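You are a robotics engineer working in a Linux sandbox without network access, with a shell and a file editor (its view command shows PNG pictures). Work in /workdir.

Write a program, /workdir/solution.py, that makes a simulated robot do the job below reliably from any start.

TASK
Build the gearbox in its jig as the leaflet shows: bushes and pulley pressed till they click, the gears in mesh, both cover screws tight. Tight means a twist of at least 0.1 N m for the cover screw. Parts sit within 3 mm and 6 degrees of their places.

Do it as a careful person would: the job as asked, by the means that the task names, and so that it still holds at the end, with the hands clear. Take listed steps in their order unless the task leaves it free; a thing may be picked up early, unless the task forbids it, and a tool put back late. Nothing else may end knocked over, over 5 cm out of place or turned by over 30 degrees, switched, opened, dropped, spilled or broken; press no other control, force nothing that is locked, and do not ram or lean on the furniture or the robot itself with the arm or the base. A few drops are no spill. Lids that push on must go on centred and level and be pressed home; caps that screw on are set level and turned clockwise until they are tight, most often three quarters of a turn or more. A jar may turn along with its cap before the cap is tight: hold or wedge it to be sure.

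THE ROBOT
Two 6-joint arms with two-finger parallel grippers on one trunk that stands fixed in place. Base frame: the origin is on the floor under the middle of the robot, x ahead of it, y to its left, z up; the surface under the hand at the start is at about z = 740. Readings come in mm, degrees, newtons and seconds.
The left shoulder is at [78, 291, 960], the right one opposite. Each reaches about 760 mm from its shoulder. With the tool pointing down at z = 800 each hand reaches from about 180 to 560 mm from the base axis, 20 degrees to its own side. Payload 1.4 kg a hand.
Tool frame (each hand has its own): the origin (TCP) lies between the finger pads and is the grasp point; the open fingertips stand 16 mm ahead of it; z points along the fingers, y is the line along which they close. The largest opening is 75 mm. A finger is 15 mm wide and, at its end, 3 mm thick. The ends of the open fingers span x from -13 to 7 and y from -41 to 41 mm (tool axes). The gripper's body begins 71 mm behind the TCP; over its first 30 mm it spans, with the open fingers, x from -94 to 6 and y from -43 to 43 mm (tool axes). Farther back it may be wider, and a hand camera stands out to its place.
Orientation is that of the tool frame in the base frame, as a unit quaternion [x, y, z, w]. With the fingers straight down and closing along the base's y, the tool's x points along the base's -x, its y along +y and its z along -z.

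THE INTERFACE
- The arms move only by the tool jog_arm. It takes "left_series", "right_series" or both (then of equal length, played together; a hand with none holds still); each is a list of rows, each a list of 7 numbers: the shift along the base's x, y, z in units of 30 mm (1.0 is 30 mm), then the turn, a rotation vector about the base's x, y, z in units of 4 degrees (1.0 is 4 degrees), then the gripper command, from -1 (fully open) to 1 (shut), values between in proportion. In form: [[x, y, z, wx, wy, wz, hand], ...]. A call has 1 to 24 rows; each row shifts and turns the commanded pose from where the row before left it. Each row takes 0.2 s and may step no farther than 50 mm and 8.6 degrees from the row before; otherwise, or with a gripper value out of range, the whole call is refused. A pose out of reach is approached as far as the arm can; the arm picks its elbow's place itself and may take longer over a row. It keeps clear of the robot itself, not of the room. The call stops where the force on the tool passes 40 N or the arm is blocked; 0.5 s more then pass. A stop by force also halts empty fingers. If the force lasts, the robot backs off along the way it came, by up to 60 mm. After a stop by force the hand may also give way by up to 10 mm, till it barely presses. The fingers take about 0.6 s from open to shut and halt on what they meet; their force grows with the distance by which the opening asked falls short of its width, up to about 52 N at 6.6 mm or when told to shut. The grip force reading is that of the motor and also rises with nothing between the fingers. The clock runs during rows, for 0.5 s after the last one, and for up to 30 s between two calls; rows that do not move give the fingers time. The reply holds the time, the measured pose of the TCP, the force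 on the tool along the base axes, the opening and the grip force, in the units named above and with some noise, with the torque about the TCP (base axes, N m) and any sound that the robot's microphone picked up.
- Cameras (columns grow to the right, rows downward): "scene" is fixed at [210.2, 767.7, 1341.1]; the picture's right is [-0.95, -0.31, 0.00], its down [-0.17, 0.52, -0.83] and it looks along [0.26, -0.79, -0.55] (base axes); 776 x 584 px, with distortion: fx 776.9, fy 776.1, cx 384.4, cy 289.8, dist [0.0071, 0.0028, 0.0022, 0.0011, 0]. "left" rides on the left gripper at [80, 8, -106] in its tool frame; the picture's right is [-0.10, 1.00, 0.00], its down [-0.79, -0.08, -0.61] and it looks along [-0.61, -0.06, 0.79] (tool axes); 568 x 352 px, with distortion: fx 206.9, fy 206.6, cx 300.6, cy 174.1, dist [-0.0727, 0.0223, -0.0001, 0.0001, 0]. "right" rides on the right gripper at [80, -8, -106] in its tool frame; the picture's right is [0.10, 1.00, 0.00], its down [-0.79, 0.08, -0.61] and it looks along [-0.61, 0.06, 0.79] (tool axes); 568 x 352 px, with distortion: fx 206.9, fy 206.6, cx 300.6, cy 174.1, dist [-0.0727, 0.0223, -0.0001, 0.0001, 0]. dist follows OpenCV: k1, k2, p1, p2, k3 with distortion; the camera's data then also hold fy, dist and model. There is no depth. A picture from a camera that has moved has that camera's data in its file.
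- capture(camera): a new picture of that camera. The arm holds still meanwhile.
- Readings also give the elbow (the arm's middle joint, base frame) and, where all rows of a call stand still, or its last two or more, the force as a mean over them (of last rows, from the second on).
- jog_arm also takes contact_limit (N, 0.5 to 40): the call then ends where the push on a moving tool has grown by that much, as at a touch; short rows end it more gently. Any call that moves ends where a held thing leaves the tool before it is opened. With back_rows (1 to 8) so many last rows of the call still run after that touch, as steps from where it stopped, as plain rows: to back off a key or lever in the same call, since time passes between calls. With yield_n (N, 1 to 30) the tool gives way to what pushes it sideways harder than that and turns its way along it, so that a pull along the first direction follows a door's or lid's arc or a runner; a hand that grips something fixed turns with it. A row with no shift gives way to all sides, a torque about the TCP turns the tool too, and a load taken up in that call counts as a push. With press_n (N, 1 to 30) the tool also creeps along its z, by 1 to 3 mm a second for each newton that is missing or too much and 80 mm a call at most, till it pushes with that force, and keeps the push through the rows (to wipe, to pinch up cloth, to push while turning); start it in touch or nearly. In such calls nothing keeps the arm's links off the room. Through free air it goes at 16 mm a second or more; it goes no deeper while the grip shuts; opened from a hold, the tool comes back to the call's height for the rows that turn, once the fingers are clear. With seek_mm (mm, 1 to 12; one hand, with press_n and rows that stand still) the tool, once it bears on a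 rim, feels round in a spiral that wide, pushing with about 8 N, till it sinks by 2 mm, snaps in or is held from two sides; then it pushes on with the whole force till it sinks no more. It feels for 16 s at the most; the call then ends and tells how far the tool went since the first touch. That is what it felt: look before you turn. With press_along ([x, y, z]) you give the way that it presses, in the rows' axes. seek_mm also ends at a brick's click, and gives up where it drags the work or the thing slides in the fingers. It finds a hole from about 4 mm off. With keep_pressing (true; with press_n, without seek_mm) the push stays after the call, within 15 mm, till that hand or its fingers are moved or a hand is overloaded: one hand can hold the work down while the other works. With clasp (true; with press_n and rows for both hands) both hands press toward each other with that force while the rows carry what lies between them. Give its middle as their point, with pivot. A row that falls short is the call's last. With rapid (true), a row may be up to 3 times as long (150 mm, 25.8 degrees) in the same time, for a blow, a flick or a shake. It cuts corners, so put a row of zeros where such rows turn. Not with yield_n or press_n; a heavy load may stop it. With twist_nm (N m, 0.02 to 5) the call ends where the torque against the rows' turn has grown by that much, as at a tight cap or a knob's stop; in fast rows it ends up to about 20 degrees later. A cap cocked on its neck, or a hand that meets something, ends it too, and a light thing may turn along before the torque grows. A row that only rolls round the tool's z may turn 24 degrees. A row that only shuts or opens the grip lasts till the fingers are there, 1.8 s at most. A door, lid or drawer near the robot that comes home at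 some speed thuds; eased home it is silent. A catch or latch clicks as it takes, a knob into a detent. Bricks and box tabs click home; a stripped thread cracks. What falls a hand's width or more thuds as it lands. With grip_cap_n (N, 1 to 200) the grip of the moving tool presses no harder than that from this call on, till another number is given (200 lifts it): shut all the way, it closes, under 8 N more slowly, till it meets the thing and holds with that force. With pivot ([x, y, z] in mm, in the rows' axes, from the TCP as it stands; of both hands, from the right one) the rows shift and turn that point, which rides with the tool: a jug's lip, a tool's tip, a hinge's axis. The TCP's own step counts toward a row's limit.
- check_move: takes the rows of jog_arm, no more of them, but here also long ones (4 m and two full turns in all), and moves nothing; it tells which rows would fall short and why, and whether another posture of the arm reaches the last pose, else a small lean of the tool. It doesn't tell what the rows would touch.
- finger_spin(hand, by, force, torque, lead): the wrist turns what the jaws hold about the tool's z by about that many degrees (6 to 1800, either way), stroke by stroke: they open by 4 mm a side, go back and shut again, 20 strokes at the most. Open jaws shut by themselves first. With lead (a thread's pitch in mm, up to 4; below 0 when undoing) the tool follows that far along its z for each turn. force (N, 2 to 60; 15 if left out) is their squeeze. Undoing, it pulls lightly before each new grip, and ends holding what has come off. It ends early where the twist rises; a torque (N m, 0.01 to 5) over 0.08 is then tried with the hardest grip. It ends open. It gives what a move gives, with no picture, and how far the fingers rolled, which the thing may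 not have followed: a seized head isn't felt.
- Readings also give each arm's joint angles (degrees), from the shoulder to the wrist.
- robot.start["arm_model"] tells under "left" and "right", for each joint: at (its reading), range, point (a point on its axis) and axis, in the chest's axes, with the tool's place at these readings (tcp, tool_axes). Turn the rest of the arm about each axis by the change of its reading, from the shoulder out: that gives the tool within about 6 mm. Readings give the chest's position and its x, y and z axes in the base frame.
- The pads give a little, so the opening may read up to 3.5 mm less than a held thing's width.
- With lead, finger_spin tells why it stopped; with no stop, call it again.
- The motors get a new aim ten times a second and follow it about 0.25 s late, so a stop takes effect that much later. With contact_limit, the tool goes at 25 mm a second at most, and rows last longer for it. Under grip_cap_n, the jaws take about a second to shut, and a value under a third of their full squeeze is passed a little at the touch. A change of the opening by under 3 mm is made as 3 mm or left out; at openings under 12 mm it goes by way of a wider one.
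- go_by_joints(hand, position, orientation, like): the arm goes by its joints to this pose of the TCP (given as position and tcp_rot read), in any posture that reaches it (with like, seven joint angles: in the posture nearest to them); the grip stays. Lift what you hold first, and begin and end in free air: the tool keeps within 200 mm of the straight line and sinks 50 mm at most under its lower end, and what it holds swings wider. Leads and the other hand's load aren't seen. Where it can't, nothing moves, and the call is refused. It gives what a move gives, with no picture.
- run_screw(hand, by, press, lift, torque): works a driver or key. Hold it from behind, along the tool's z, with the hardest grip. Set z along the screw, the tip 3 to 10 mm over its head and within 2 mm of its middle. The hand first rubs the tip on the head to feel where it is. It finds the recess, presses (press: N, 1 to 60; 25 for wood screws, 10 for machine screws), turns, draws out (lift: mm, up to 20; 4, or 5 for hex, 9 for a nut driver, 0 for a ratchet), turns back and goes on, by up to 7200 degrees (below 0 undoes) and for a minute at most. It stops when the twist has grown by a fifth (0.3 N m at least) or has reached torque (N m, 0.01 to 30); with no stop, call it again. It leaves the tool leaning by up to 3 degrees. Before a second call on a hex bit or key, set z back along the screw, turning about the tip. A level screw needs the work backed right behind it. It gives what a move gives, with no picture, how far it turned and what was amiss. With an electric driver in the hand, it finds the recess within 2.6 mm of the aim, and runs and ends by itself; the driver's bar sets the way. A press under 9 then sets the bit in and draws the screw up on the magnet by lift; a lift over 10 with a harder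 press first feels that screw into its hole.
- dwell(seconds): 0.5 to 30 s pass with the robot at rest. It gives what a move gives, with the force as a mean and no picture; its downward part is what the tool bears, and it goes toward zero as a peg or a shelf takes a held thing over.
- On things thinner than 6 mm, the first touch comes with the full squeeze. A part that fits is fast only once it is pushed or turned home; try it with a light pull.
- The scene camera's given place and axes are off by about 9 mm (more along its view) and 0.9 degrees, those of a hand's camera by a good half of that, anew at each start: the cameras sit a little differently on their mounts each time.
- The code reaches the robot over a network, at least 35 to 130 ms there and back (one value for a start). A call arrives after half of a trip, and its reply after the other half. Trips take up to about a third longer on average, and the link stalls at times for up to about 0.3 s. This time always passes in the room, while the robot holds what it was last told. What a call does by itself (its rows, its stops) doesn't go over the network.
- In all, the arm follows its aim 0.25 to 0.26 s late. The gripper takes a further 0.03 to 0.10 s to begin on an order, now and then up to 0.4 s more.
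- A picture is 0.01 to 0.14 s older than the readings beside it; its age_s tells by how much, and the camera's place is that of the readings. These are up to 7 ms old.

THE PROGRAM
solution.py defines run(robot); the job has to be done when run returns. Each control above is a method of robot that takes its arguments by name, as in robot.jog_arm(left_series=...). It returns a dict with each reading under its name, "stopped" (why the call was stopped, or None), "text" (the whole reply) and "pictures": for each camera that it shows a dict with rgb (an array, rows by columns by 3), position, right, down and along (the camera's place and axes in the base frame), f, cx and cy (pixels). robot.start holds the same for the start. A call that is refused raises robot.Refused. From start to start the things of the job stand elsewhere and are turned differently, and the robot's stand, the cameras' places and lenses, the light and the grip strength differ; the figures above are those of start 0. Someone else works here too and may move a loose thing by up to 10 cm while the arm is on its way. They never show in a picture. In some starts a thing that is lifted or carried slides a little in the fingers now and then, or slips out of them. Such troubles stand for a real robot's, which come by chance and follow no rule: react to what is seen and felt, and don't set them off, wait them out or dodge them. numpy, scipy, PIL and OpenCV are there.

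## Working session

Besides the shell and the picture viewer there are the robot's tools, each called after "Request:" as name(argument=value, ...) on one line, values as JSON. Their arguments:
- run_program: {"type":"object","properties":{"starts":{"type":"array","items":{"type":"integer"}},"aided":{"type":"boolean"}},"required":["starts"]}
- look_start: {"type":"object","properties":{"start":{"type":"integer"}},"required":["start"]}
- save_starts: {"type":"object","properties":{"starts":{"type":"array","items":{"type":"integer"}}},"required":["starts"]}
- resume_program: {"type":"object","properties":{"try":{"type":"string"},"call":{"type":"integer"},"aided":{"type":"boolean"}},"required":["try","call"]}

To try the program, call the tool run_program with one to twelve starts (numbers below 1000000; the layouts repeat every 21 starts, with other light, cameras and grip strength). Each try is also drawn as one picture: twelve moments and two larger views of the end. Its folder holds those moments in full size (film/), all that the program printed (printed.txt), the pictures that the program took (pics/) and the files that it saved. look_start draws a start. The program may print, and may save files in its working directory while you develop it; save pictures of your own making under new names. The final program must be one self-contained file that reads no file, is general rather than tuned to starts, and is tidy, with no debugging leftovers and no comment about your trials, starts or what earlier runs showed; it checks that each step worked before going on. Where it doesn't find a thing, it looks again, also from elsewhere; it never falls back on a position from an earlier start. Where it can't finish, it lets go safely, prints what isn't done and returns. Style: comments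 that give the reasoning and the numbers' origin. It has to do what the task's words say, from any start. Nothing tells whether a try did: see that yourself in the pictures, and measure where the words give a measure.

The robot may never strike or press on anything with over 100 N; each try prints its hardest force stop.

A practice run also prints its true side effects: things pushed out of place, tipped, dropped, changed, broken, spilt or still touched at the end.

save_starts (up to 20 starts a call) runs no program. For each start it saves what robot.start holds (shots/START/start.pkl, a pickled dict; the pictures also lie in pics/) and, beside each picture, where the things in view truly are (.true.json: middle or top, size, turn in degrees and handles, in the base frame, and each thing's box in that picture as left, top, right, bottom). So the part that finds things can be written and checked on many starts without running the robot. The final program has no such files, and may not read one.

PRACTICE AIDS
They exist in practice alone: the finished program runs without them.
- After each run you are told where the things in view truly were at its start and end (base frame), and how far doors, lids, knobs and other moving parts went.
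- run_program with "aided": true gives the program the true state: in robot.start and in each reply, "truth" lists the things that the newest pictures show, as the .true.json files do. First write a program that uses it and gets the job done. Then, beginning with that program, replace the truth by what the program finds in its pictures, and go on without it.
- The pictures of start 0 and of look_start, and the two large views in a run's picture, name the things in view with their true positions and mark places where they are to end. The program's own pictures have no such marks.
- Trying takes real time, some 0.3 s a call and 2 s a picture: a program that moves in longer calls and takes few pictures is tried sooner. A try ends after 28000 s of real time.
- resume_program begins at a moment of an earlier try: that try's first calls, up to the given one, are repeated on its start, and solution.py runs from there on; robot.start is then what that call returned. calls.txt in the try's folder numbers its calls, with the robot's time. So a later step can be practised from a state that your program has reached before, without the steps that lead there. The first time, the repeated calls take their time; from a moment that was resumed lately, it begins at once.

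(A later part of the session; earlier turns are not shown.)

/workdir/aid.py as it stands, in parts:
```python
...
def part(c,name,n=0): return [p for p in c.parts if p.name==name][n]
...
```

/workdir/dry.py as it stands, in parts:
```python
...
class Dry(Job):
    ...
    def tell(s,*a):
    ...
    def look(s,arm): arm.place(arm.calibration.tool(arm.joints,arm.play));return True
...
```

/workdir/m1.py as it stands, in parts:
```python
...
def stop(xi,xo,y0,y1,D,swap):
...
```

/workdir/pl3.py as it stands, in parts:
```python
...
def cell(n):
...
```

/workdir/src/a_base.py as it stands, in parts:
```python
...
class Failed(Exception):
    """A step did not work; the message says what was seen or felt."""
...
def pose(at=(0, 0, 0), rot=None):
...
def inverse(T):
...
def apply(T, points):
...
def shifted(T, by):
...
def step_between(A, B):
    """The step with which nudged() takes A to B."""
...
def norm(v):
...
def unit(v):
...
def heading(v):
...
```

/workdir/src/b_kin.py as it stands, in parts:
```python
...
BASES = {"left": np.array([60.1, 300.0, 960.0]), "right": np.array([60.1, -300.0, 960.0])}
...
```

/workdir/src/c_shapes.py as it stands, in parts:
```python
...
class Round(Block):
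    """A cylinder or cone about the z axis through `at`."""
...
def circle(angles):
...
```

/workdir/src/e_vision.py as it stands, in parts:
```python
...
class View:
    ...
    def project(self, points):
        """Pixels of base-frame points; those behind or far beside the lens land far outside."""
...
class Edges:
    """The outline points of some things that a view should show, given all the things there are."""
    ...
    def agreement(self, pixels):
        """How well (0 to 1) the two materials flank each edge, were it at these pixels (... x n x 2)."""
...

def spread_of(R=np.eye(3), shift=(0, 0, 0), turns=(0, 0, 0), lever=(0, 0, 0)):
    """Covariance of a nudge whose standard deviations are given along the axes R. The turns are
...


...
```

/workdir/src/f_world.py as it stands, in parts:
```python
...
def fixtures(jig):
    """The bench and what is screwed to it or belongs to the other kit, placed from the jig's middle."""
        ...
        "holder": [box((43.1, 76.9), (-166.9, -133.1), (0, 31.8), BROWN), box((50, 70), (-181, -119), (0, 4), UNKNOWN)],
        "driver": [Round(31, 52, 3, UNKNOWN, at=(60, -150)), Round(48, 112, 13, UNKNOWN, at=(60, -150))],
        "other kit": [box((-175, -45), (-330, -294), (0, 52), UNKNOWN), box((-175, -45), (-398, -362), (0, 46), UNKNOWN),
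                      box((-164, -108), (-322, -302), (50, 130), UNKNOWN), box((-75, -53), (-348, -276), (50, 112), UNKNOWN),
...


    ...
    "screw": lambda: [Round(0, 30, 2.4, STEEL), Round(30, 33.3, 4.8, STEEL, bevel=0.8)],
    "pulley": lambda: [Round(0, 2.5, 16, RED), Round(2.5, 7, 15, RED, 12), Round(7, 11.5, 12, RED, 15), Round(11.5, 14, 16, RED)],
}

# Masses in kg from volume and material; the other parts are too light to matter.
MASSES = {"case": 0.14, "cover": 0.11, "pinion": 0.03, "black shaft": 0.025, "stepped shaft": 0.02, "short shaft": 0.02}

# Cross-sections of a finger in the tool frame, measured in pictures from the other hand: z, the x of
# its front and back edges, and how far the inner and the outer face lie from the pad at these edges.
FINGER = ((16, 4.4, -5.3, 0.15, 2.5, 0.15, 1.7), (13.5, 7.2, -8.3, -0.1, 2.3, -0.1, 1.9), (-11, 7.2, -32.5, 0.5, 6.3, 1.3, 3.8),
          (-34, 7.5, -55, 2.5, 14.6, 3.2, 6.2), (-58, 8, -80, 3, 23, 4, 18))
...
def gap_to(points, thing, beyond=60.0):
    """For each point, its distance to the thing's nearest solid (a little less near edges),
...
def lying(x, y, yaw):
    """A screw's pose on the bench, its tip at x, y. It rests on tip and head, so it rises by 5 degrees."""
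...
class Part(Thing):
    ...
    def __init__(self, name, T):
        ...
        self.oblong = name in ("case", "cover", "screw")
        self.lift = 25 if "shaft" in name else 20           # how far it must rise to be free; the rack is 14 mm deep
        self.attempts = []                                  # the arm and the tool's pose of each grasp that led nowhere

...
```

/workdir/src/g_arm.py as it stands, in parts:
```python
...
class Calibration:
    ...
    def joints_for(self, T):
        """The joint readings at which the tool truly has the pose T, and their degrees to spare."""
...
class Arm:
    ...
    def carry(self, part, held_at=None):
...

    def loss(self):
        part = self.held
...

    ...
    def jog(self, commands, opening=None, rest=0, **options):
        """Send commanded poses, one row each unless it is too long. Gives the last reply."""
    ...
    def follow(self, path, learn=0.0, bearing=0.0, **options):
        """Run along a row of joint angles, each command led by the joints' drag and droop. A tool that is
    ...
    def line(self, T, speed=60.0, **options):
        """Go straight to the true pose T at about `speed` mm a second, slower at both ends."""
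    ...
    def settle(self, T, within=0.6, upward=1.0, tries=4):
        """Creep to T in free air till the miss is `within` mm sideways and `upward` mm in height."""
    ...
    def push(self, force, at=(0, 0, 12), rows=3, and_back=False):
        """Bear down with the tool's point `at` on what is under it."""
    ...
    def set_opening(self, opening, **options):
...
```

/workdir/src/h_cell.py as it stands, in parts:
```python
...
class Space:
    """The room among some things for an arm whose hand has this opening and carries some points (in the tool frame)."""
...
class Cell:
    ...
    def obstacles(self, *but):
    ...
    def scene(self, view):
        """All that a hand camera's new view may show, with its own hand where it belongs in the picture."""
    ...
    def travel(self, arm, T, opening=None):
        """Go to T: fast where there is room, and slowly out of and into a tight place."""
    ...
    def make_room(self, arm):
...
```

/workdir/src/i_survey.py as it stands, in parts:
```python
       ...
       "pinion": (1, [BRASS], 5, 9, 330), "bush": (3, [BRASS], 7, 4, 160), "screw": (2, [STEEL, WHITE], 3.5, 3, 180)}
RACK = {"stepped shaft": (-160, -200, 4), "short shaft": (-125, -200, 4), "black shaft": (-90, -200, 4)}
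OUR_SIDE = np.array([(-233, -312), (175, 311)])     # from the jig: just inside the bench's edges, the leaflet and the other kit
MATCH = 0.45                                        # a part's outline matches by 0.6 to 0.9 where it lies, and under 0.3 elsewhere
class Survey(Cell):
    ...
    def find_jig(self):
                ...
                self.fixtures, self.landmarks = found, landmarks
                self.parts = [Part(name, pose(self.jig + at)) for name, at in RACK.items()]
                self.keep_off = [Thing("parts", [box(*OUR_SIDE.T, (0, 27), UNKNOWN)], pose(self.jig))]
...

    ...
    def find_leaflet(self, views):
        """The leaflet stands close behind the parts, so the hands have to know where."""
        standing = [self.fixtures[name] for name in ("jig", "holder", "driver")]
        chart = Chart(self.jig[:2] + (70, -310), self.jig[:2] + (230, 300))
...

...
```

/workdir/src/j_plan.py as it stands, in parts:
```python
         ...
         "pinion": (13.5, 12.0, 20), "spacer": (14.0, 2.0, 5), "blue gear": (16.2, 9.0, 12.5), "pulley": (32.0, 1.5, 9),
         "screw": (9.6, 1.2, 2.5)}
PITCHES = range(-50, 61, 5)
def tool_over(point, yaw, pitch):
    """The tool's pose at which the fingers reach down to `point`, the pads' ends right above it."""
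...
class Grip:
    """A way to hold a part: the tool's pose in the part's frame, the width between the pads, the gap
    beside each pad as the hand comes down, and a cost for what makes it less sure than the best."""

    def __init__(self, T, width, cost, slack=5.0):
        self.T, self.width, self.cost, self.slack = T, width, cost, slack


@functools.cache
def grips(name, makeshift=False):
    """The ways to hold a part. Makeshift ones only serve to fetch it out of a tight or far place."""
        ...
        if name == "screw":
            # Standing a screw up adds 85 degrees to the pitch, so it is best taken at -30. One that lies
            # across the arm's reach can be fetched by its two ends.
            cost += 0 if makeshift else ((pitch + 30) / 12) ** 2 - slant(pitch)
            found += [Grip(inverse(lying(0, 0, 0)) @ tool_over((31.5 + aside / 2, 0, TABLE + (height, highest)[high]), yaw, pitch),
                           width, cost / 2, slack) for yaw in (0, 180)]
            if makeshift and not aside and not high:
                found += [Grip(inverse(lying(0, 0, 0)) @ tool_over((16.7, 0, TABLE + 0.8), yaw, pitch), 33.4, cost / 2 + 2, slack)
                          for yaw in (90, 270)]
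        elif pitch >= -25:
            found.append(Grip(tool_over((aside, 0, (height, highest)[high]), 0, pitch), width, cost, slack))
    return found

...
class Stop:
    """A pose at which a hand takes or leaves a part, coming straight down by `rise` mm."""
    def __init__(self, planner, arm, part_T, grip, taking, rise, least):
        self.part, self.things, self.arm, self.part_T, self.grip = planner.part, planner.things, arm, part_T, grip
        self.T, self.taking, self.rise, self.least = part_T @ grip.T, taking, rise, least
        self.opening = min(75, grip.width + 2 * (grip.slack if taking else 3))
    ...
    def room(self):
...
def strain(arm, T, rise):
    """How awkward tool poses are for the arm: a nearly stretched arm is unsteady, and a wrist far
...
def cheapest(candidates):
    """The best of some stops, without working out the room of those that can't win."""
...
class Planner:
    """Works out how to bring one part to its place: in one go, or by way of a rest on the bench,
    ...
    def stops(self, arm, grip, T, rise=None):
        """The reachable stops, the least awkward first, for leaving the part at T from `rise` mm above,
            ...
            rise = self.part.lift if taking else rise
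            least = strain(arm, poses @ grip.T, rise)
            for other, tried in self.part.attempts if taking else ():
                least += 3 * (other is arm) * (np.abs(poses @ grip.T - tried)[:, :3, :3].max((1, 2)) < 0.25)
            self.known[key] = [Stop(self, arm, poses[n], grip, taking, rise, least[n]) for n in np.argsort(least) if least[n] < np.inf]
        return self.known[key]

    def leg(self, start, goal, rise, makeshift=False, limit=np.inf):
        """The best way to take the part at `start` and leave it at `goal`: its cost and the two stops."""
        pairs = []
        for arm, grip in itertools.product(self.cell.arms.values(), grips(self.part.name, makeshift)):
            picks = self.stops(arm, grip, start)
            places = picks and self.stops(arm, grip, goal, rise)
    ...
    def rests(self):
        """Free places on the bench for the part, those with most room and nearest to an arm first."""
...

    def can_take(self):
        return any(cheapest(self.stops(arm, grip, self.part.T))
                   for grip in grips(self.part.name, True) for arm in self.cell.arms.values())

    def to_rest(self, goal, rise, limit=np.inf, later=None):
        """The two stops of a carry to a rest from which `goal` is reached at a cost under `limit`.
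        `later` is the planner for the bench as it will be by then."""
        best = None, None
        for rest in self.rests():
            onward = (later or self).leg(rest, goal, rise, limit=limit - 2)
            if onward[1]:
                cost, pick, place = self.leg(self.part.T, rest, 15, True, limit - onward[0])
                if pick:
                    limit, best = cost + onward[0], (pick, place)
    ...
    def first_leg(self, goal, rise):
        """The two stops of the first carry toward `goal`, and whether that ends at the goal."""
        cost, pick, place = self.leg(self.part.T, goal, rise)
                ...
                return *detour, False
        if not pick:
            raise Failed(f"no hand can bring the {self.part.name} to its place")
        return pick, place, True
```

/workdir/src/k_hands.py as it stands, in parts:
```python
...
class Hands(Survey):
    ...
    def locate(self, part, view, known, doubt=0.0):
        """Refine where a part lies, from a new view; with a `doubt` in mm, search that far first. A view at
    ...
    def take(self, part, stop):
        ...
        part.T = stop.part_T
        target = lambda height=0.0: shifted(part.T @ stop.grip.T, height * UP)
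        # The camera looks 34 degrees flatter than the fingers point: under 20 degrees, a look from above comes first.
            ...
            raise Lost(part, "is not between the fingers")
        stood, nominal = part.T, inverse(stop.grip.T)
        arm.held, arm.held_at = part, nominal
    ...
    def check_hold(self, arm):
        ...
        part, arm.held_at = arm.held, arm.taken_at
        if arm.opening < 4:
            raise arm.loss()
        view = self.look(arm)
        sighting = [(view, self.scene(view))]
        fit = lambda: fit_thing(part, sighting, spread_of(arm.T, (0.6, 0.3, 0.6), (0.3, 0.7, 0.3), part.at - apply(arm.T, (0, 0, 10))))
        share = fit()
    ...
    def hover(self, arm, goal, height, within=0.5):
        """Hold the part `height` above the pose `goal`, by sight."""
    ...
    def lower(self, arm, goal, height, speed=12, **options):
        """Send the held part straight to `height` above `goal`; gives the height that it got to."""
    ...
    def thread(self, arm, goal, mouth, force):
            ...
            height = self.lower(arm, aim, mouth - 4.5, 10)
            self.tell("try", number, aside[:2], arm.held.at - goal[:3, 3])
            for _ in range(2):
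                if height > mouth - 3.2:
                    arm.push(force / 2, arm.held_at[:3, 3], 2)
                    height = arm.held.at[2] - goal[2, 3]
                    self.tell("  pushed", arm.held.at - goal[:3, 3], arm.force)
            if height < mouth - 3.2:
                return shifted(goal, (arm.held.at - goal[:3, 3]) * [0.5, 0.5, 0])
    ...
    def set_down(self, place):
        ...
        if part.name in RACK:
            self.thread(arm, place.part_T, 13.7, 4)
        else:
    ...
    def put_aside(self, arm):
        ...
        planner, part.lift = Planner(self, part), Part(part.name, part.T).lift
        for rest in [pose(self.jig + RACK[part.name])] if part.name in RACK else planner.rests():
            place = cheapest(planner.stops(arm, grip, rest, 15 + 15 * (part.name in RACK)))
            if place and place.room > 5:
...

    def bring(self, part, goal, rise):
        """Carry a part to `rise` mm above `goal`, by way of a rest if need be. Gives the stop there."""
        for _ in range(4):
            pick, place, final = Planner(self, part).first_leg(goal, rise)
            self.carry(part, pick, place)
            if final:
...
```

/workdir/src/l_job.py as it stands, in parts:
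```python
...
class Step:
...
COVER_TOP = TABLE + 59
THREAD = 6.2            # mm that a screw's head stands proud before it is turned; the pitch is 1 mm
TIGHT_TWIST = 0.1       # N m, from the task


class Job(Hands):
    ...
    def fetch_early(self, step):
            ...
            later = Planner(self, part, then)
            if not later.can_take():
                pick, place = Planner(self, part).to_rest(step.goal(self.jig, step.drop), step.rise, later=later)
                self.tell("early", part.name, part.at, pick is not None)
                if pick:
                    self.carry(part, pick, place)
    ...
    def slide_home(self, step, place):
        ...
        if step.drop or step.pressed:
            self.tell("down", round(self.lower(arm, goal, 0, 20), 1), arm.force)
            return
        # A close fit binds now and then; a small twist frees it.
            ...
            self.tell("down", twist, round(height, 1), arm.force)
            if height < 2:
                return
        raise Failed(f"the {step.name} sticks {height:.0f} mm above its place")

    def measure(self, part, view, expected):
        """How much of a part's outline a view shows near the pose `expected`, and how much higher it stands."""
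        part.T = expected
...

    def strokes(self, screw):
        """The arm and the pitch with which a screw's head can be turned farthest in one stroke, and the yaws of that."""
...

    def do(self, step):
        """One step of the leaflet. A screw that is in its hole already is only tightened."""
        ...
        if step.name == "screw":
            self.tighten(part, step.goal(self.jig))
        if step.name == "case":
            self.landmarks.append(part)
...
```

```bash
cd /workdir; cp -r src src_bak_ctx10; python - <<'EOF'
import re
def sub(f,a,b,n=1):
    s=open('src/'+f).read();assert s.count(a)>=1,(f,a);assert n!=1 or s.count(a)==1,(f,a,s.count(a));open('src/'+f,'w').write(s.replace(a,b))
# --- world
sub('f_world.py','''        "driver": [Round(31, 52, 3, UNKNOWN, at=(60, -150)), Round(48, 112, 13, UNKNOWN, at=(60, -150))],
''','')
sub('f_world.py','''Round(11.5, 14, 16, RED)],
}
''','''Round(11.5, 14, 16, RED)],
    "driver": lambda: [Round(0, 5, 0.8, STEEL, 2.9), Round(5, 47.5, 2.9, STEEL), Round(47.5, 52, 8, RED, 11.7), Round(52, 62, 11.7, RED, 10.7),
                       Round(62, 72, 10.7, RED, 14), Round(72, 98, 14, RED), Round(98, 107.5, 14, RED, 10)],
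}

# What stands in the rack and the holder: its place from the jig's middle, and the depth of its hole.
RACK = {"stepped shaft": ((-160, -200, 4), 13.7), "short shaft": ((-125, -200, 4), 13.7), "black shaft": ((-90, -200, 4), 13.7),
        "driver": ((60, -150, 4), 27.8)}
''')
sub('f_world.py','''MASSES = {"case": 0.14, "cover": 0.11, "pinion": 0.03, "black shaft": 0.025, "stepped shaft": 0.02, "short shaft": 0.02}''',
'''MASSES = {"case": 0.14, "cover": 0.11, "driver": 0.04, "pinion": 0.03, "black shaft": 0.025, "stepped shaft": 0.02, "short shaft": 0.02}''')
sub('f_world.py','''        self.lift = 25 if "shaft" in name else 20           # how far it must rise to be free; the rack is 14 mm deep
''','''        self.lift = RACK[name][1] + 13 if name in RACK else 20      # how far it must rise to be free
''')
sub('f_world.py','''        self.attempts = []                                  # the arm''','''        self.attempts = []                                          # the arm''')
# --- survey
sub('i_survey.py','''RACK = {"stepped shaft": (-160, -200, 4), "short shaft": (-125, -200, 4), "black shaft": (-90, -200, 4)}
''','')
sub('i_survey.py','for name, at in RACK.items()]','for name, (at, _) in RACK.items()]')
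sub('i_survey.py','''standing = [self.fixtures[name] for name in ("jig", "holder", "driver")]''','''standing = self.landmarks + self.parts''')
# --- planner
sub('j_plan.py','''         "screw": (9.6, 1.2, 2.5)}''','''         "screw": (9.6, 1.2, 2.5), "driver": (28.0, 70.0, 76)}''')
sub('j_plan.py','''    beside each pad as the hand comes down, and a cost for what makes it less sure than the best."""

    def __init__(self, T, width, cost, slack=5.0):
        self.T, self.width, self.cost, self.slack = T, width, cost, slack
''','''    beside each pad as the hand comes down, and a cost for what makes it less sure than the best.
    Where the hand comes down at another pose, `askew`, the part swivels into line as the fingers shut."""

    def __init__(self, T, width, cost, slack=5.0, askew=None):
        self.T, self.width, self.cost, self.slack = T, width, cost, slack
        self.approach = T if askew is None else askew
''')
sub('j_plan.py','''            # Standing a screw up adds 85 degrees to the pitch, so it is best taken at -30. One that lies
            # across the arm's reach can be fetched by its two ends.
            cost += 0 if makeshift else ((pitch + 30) / 12) ** 2 - slant(pitch)
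            found += [Grip(inverse(lying(0, 0, 0)) @ tool_over((31.5 + aside / 2, 0, TABLE + (height, highest)[high]), yaw, pitch),
                           width, cost / 2, slack) for yaw in (0, 180)]
            if makeshift and not aside and not high:
                found += [Grip(inverse(lying(0, 0, 0)) @ tool_over((16.7, 0, TABLE + 0.8), yaw, pitch), 33.4, cost / 2 + 2, slack)
                          for yaw in (90, 270)]
''','''            # Standing a screw up adds 85 degrees to the pitch, so it is best taken at -30. One that lies
            # badly can be fetched by its two ends, or by its shank, which needs room to swivel.
            cost = (cost if makeshift else ((pitch + 30) / 12) ** 2) / 2
            over = lambda along, above, yaw: inverse(lying(0, 0, 0)) @ tool_over((along, 0, TABLE + above), yaw, pitch)
            found += [Grip(over(31.5 + aside / 2, (height, highest)[high], yaw), width, cost, slack) for yaw in (0, 180)]
            if makeshift and not aside and not high:
                found += [Grip(over(16.7, 0.8, yaw), 33.4, cost + 2, slack) for yaw in (90, 270)]
            if makeshift and slack == 5:
                found += [Grip(over(13, 0.8, yaw), 4.8, cost + 2 + abs(skew) / 30, 3.5 + 20 * abs(np.sin(np.radians(skew))),
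                               over(13, 0.8, yaw + skew)) for yaw in (0, 180) for skew in (-58, -44, -30, -15, 0, 15, 30, 44, 58)]
''')
sub('j_plan.py','''        self.T, self.taking, self.rise, self.least = part_T @ grip.T, taking, rise, least''','''        self.T, self.taking, self.rise, self.least = part_T @ (grip.approach if taking else grip.T), taking, rise, least''')
sub('j_plan.py','''            least = strain(arm, poses @ grip.T, rise)
            for other, tried in self.part.attempts if taking else ():
                least += 3 * (other is arm) * (np.abs(poses @ grip.T - tried)[:, :3, :3].max((1, 2)) < 0.25)
''','''            tools = poses @ (grip.approach if taking else grip.T)
            least = strain(arm, tools, rise)
            for other, tried in self.part.attempts if taking else ():
                least += 3 * (other is arm) * (np.abs(tools - tried)[:, :3, :3].max((1, 2)) < 0.25)
''')
sub('j_plan.py','''    def leg(self, start, goal, rise, makeshift=False, limit=np.inf):
        """The best way to take the part at `start` and leave it at `goal`: its cost and the two stops."""
        pairs = []
        for arm, grip in itertools.product(self.cell.arms.values(), grips(self.part.name, makeshift)):
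''','''    def ways_to_take(self, T, makeshift=True):
        """The stops at which the part can be taken at T, one for each arm and grip, roughly the best first."""
        choices = [self.stops(arm, grip, T) for arm in self.cell.arms.values() for grip in grips(self.part.name, makeshift)]
        return filter(None, map(cheapest, sorted(filter(None, choices), key=lambda stops: stops[0].grip.cost + stops[0].least)))

    def can_take(self):
        return any(self.ways_to_take(self.part.T))

    def leg(self, start, goal, rise, limit=np.inf, ways=None):
        """The best way to take the part at `start` and leave it at `goal`: its cost and the two stops.
        `ways` may list the pairs of an arm and a grip to choose from."""
        pairs = []
        for arm, grip in itertools.product(self.cell.arms.values(), grips(self.part.name)) if ways is None else ways:
''')
sub('j_plan.py','''    def can_take(self):
        return any(cheapest(self.stops(arm, grip, self.part.T))
                   for grip in grips(self.part.name, True) for arm in self.cell.arms.values())

''','')
sub('j_plan.py','''        best = None, None
        for rest in self.rests():
            onward = (later or self).leg(rest, goal, rise, limit=limit - 2)
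            if onward[1]:
                cost, pick, place = self.leg(self.part.T, rest, 15, True, limit - onward[0])
''','''        best, ways = (None, None), [(stop.arm, stop.grip) for stop in itertools.islice(self.ways_to_take(self.part.T), 60)]
        for rest in self.rests() if ways else ():
            onward = (later or self).leg(rest, goal, rise, limit - 2)
            if onward[1]:
                cost, pick, place = self.leg(self.part.T, rest, 15, limit - onward[0], ways)
''')
sub('j_plan.py','''        """The two stops of the first carry toward `goal`, and whether that ends at the goal."""''','''        """The two stops of the first carry toward `goal`, if there is one, and whether that ends at the goal."""''')
sub('j_plan.py','''        if not pick:
            raise Failed(f"no hand can bring the {self.part.name} to its place")
        return pick, place, True
''','''        return pick, place, True

    def raking(self, driver, hook):
        """How to drag the part, with the driver's tip set down at the point `hook`, to where it is easily taken:
        the stops at which the driver is taken and set down, and the way of the drag."""
        others, ends = [thing for thing in self.things if thing.name not in ("bench", "driver")], []
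        skin = apply(self.part.T, self.part.skin)
        for way in circle(np.radians(np.arange(0, 360, 15))):
            for length in range(10, 141, 10):
                if min(gap_to(skin + length * way, thing).min() for thing in others) < 3 + length / 25:
                    break
                pick = length % 20 == 0 and next(self.ways_to_take(shifted(self.part.T, length * way), False), None)
                if pick:
                    ends.append((pick.cost + 20 / pick.room + length / 40, length * way))
        tool = Planner(self.cell, driver, self.things)
        for _, drag in sorted(ends, key=lambda end: end[0]):
            for pick in tool.ways_to_take(driver.T, False):
                for place in tool.stops(pick.arm, pick.grip, pose(hook), self.part.high[2] + 10)[:8]:
                    end = Stop(tool, pick.arm, shifted(place.part_T, drag), pick.grip, False, place.rise, 0)
                    if strain(pick.arm, end.T[None], end.rise)[0] < np.inf and min(place.room, end.room) > 12:
                        return pick, place, drag
        raise Failed(f"no hand can take the {self.part.name}")
''')
# --- hands
sub('k_hands.py','shifted(part.T @ stop.grip.T, height * UP)','shifted(part.T @ stop.grip.approach, height * UP)')
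sub('k_hands.py','stood, nominal = part.T, inverse(stop.grip.T)','''nominal = inverse(stop.grip.T)
        stood = target() @ nominal''')
sub('k_hands.py','''        if arm.opening < 4:
            raise arm.loss()
        view = self.look(arm)
        sighting = [(view, self.scene(view))]
''','''        if arm.opening < 2.5:
            raise arm.loss()
        view = self.look(arm)
        sighting = [(view, self.scene(view))]
        if part.name in RACK:
            # A shaft that slides along itself changes its outline only at the ends.
            ends = [level_edges_match(part, *sighting[0], arm.T @ arm.taken_at, -slide) for slide in range(-1, 15)]
            if max(ends) > max(0.5, max(ends[:3]) + 0.2):
                self.tell("SLID", np.argmax(ends) - 1, max(ends), max(ends[:3]))
                arm.has_slid(np.argmax(ends) - 1)
            arm.place(arm.T)
''')
sub('k_hands.py','''            self.tell("try", number, aside[:2], arm.held.at - goal[:3, 3])
''','''            self.tell("try", number, aside[:2], arm.held.at - goal[:3, 3])
            if height > mouth + 4.5:
                # It meets the rim that early only if it has slid down between the pads.
                self.tell("SLID by touch", height - mouth)
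                arm.has_slid(height - mouth)
                height = mouth
''')
sub('k_hands.py','self.thread(arm, place.part_T, 13.7, 4)','self.thread(arm, place.part_T, RACK[part.name][1], 4)')
sub('k_hands.py','''        for rest in [pose(self.jig + RACK[part.name])] if part.name in RACK else planner.rests():
            place = cheapest(planner.stops(arm, grip, rest, 15 + 15 * (part.name in RACK)))''','''        for rest in [pose(self.jig + RACK[part.name][0])] if part.name in RACK else planner.rests():
            place = cheapest(planner.stops(arm, grip, rest, part.lift))''')
sub('k_hands.py','''    def bring(self, part, goal, rise):
        """Carry a part to `rise` mm above `goal`, by way of a rest if need be. Gives the stop there."""
        for _ in range(4):
            pick, place, final = Planner(self, part).first_leg(goal, rise)
''','''    def rake(self, part):
        """Drag a part that no hand can take into the open, with the driver's tip in its bore, and put the driver back."""
        driver = next((other for other in self.parts if other.name == "driver"), None)
        if not driver or part.name in RACK or part.name == "screw":
            raise Failed(f"no hand can take the {part.name}")
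        pick, place, drag = Planner(self, part).raking(driver, part.at + 3 * UP)
        arm = pick.arm
        self.tell("===== rake", part.name, drag)
        self.carry(driver, pick, place)
        self.locate(part, self.look(arm), part.T, 6)
        hook = pose(part.at + 3 * UP, place.part_T[:3, :3])
        self.hover(arm, hook, part.high[2] + 2, 1.0)
        height = max(0, self.lower(arm, hook, 0))
        self.tell("hooked", height, self.lower(arm, shifted(hook, drag), height, 25))
        part.T = shifted(part.T, drag)
        self.lower(arm, arm.held.T, place.rise, 25)
        self.put_aside(arm)
        driver.attempts.clear()

    def bring(self, part, goal, rise):
        """Carry a part to `rise` mm above `goal`, by way of a rest if need be. Gives the stop there."""
        for _ in range(4):
            pick, place, final = Planner(self, part).first_leg(goal, rise)
            if not pick:
                self.rake(part)
                continue
''')
sub('g_arm.py','''    def loss(self):''','''    def has_slid(self, down):
        self.carry(self.held, inverse(self.T) @ shifted(self.T @ self.held_at, -down * UP))
        self.place(self.T)

    def loss(self):''')
sub('e_vision.py','''def spread_of(''','''def level_edges_match(thing, view, scene, T, higher):
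    """How well (0 to 1) a view shows the level edges of a thing, were it so much `higher` than the pose T."""
    thing.T = shifted(T, higher * UP)
    edges = Edges(view, [thing], scene, 1.0)
    if not len(edges):
        return 0.0
    level = np.sum(unit(view.project(edges.points + UP) - edges.pixels) * edges.normals, axis=1) ** 2
    found, weight = edges.measure(2)
    return level @ (edges.agreement(edges.pixels) + weight * (norm(found - edges.pixels) < 1)) / 2 / max(level.sum(), 5)


def spread_of(''')
# --- job
sub('l_job.py','''            if not later.can_take():
                pick, place''','''            if not later.can_take():
                if not Planner(self, part).can_take():
                    self.rake(part)
                pick, place''')
sub('l_job.py','''            self.tell("down", round(self.lower(arm, goal, 0, 20), 1), arm.force)
''','''            height = self.lower(arm, goal, 0, 20)
            self.tell("down", round(height, 1), arm.force)
''')
sub('l_job.py','''            if height < 2:
                return
        raise Failed(f"the {step.name} sticks {height:.0f} mm above its place")
''','''            if height < 2:
                return
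        # A shaft can't fall out of its bush, and may be home after all if it has slid in the fingers.
        if step.name not in RACK:
            raise Failed(f"the {step.name} sticks {height:.0f} mm above its place")
''')
s=open('src/l_job.py').read()
a,b=s.index('    def strokes(self, screw):'),s.index('    def do(self, step):')
s=s[:a]+'''    def reach_for(self, screw, wide):
        """Bring the best hand over a screw's head. Gives its arm, a function for the tool's poses with the fingertips at
        some height over the cover, and the yaws of a stroke.

        No hand can stand upright over the jig, as the driver and the wrist's own roll would need, so the leaning hand
        swings about the screw. `wide` strokes need more lean; with less, more of the pads meets the flat head."""
        head, best = np.r_[screw.at[:2], COVER_TOP], (np.inf,)
        for arm, pitch in itertools.product(self.arms.values(), range(10, 56, 5)):
            yaws = heading(head - BASES[arm.side]) + np.arange(90, -91, -7.5 if wide else -5)
            poses, space = np.array([tool_over(head + 3 * UP, yaw, pitch) for yaw in yaws]), Space(arm, 18, self.obstacles(screw))
            costs = [cost if cost < np.inf and space.room(T) > 2 else np.inf for cost, T in zip(strain(arm, poses, 20), poses)]
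            for first, count in itertools.product(range(len(yaws)), range(5, 24, 2) if wide else [8]):
                if first + count <= len(yaws):
                    cost = max(costs[first:first + count]) + 48 / (count - 1) + ((pitch - (25 if wide else 5)) / 15) ** 2
                    best = min(best, (cost, arm, pitch, yaws[first:first + count]), key=lambda plan: plan[0])
        if best[0] == np.inf:
            raise Failed("no hand can turn the screw")
        _, arm, pitch, yaws = best
        self.tell("strokes", best[0], arm.side, pitch, yaws[[0, -1]])
        at = lambda height, yaw: tool_over(head + height * UP, yaw, pitch)
        self.make_room(arm)
        self.travel(arm, at(20, yaws[0]), 18)
        return arm, at, yaws

    def stroke(self, arm, poses, bearing, twist):
        """Take a screw's head at the first of the tool's poses, the fingertips `bearing` on the cover with some force, and
        turn it through the others, or till the `twist` is reached. Gives the turns made and how the stroke ended."""
        arm.settle(shifted(poses[0], 2 * UP), 1, 1.5, 3)
        arm.line(poses[0], 8)
        if bearing:
            arm.push(bearing, rows=2)
        miss, start, end = step_between(poses[0], arm.T), arm.T, "missed"
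        if norm(miss[:2]) < 2.6 and miss[2] < 1.6:
            arm.jog([], 0, rest=4)
            if 8.4 < arm.opening < 11:
                reply = arm.follow([arm.calibration.joints_for(T)[0] for T in poses[1:]], bearing=bearing, twist_nm=float(twist))
                end = "slipped off" if arm.opening < 8.2 else "twist" if "torque" in (reply["stopped"] or "") else "free"
        turns = -step_between(start, arm.T)[5] / 360
        self.tell("stroke", miss[:3], arm.opening, round(turns * 360), end, twist)
        arm.set_opening(18)
        gone = np.argmin([norm(step_between(arm.T, T)[3:]) for T in poses])
        back = [shifted(poses[gone], 3.5 * UP)] + [shifted(T, 3.5 * UP) for T in poses[gone:0:-1]] + [shifted(poses[0], 2 * UP)]
        arm.follow([arm.calibration.joints_for(T)[0] for T in back], learn=0.2)
        return turns, end

    def run_down(self, screw, seat):
        """Turn a screw in wide strokes till its head meets the cover."""
        proud, halts = screw.at[2] - seat[2, 3], 0
        screw.T = seat
        arm, at, yaws = self.reach_for(screw, wide=True)
        end = None
        for number in range(int(12 * 360 / (yaws[0] - yaws[-1]))):
            if number % 3 == 0 or end != "free":
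                share, higher = self.measure(screw, self.look(arm), shifted(seat, max(proud, 0) * UP))
                # The count of turns is finer than the picture, unless the screw has not followed.
                if share > MATCH and abs(higher) > 2:
                    proud = np.clip(max(proud, 0) + higher, 0, THREAD)
            # The pads take the lower part of the head, and press the screw into its thread at first.
            height = max(proud - 1, 0.3)
            poses = [at(height, yaws[0])] + [at(height - (1 if proud > 5 else 0.3), yaw) for yaw in yaws]
            turns, end = self.stroke(arm, poses, 1.5 * (proud < 2), min(TWISTS))
            proud, halts = proud - turns, halts + (end in ("twist", "slipped off"))
            if proud < -2 or end in ("twist", "slipped off") and (proud < 1.2 or halts > 3):
                return arm.line(at(20, yaws[0]), 30, learn=0.3)
        raise Failed("the screw does not run down")

    def tighten(self, screw, seat):
        """Turn a seated screw in short strokes till it has twice withstood clearly more twist than is asked for. The pads
        slip on the head at 0.15 to 0.6 N m, far short of stripping the thread, so a stroke that slips does no harm."""
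        screw.T = seat
        arm, at, yaws = self.reach_for(screw, wide=False)
        ends = []
        for twist in TWISTS:
            self.measure(screw, self.look(arm), seat)
            ends.append(self.stroke(arm, [at(0.3, yaws[0])] + [at(0, yaw) for yaw in yaws], 3, twist)[1])
            if ends.count("twist") == 2:
                arm.line(at(12, yaws[0]), 30, learn=0.3)
                return self.confirm(arm, screw, seat, THREAD + 3)
        raise Failed("the screw does not get tight")

'''+s[b:]
s=s.replace('''TIGHT_TWIST = 0.1       # N m, from the task
''','''# N m to feel for in one stroke after another. The task asks for 0.1; a weak grip may slip before the first of these.
TWISTS = np.repeat((0.21, 0.18, 0.15, 0.135), 4)
''').replace('''            self.tighten(part, step.goal(self.jig))
''','''            self.run_down(part, step.goal(self.jig))
            self.tighten(part, step.goal(self.jig))
''')
open('src/l_job.py','w').write(s)
EOF
grep -n "RACK" devlib.py resurvey.py dry.py; grep -n "def layout" -A16 devlib.py
```

```text
resurvey.py:4:c=Survey.__new__(Survey);c.fixtures=fixtures(K[0]['jig'][:2]);c.parts=[Part(n,pose(c.jig+at)) for n,at in RACK.items()];c.keep_off=[]
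dry.py:59:        done=[p for p in parts if p.name in RACK]
dry.py:61:            if p.name in RACK: continue
16:def layout(s):
17-    import json
18-    T=[]
19-    for c in('scene','left','right'): T+=json.load(open(f'/workdir/shots/{s%21}/pics/000_{c}.true.json'))['things']
20-    parts=true_things(T); st=[p for p in parts if p.name=='stepped shaft'][0]
21-    return st.at[:2]+[160,200],parts
```

```bash
cd /workdir; ls; wc -l src/*.py
```

```text
__pycache__
aid.py
ba.py
cal1.py
cal2.py
cal3.py
cal_0.pkl
cal_1.pkl
cal_19.pkl
cal_5.pkl
cmpcol.py
collect.py
crop.py
d0.txt
d1.txt
d2.txt
data0.py
data1.py
data2.py
data3.py
data4.py
dev.py
dev_run.py
devlib.py
drv.py
drv2.py
drv3.py
dry.py
ex1.py
ex10.py
ex11.py
ex12.py
ex13.py
ex14.py
ex15.py
ex16.py
ex17.py
ex2.py
ex3.py
ex4.py
ex5.py
ex6.py
ex7.py
ex8.py
ex9.py
fake.py
fing.py
fingers.pkl
fit_finger.py
fitbox.py
jumps.py
kin0.py
labels.pkl
lag.py
lay.py
lay2.py
m0.py
m1.py
m2.py
m3.py
m4.py
mont.py
near.py
old_colours.py
pics
pl1.py
pl2.py
pl3.py
pl4.py
plot.py
poses0.pkl
poses1.pkl
resurvey.py
runs
samples.pkl
scr.py
sh.py
sh2.py
shots
show.py
solution.py
src
src_bak_ctx10
src_bak_ctx6
src_bak_ctx8
start0
startviews.pkl
t.py
t_find.py
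t_leaf.py
t_ok.py
t_ok2.py
t_ok3.py
t_slide.py
tries.py
v
views.py
yawlog.py
    99 src/a_base.py
    58 src/b_kin.py
   131 src/c_shapes.py
    45 src/d_colours.py
   323 src/e_vision.py
   148 src/f_world.py
   245 src/g_arm.py
   243 src/h_cell.py
   151 src/i_survey.py
   234 src/j_plan.py
   274 src/k_hands.py
   267 src/l_job.py
  2218 total
```

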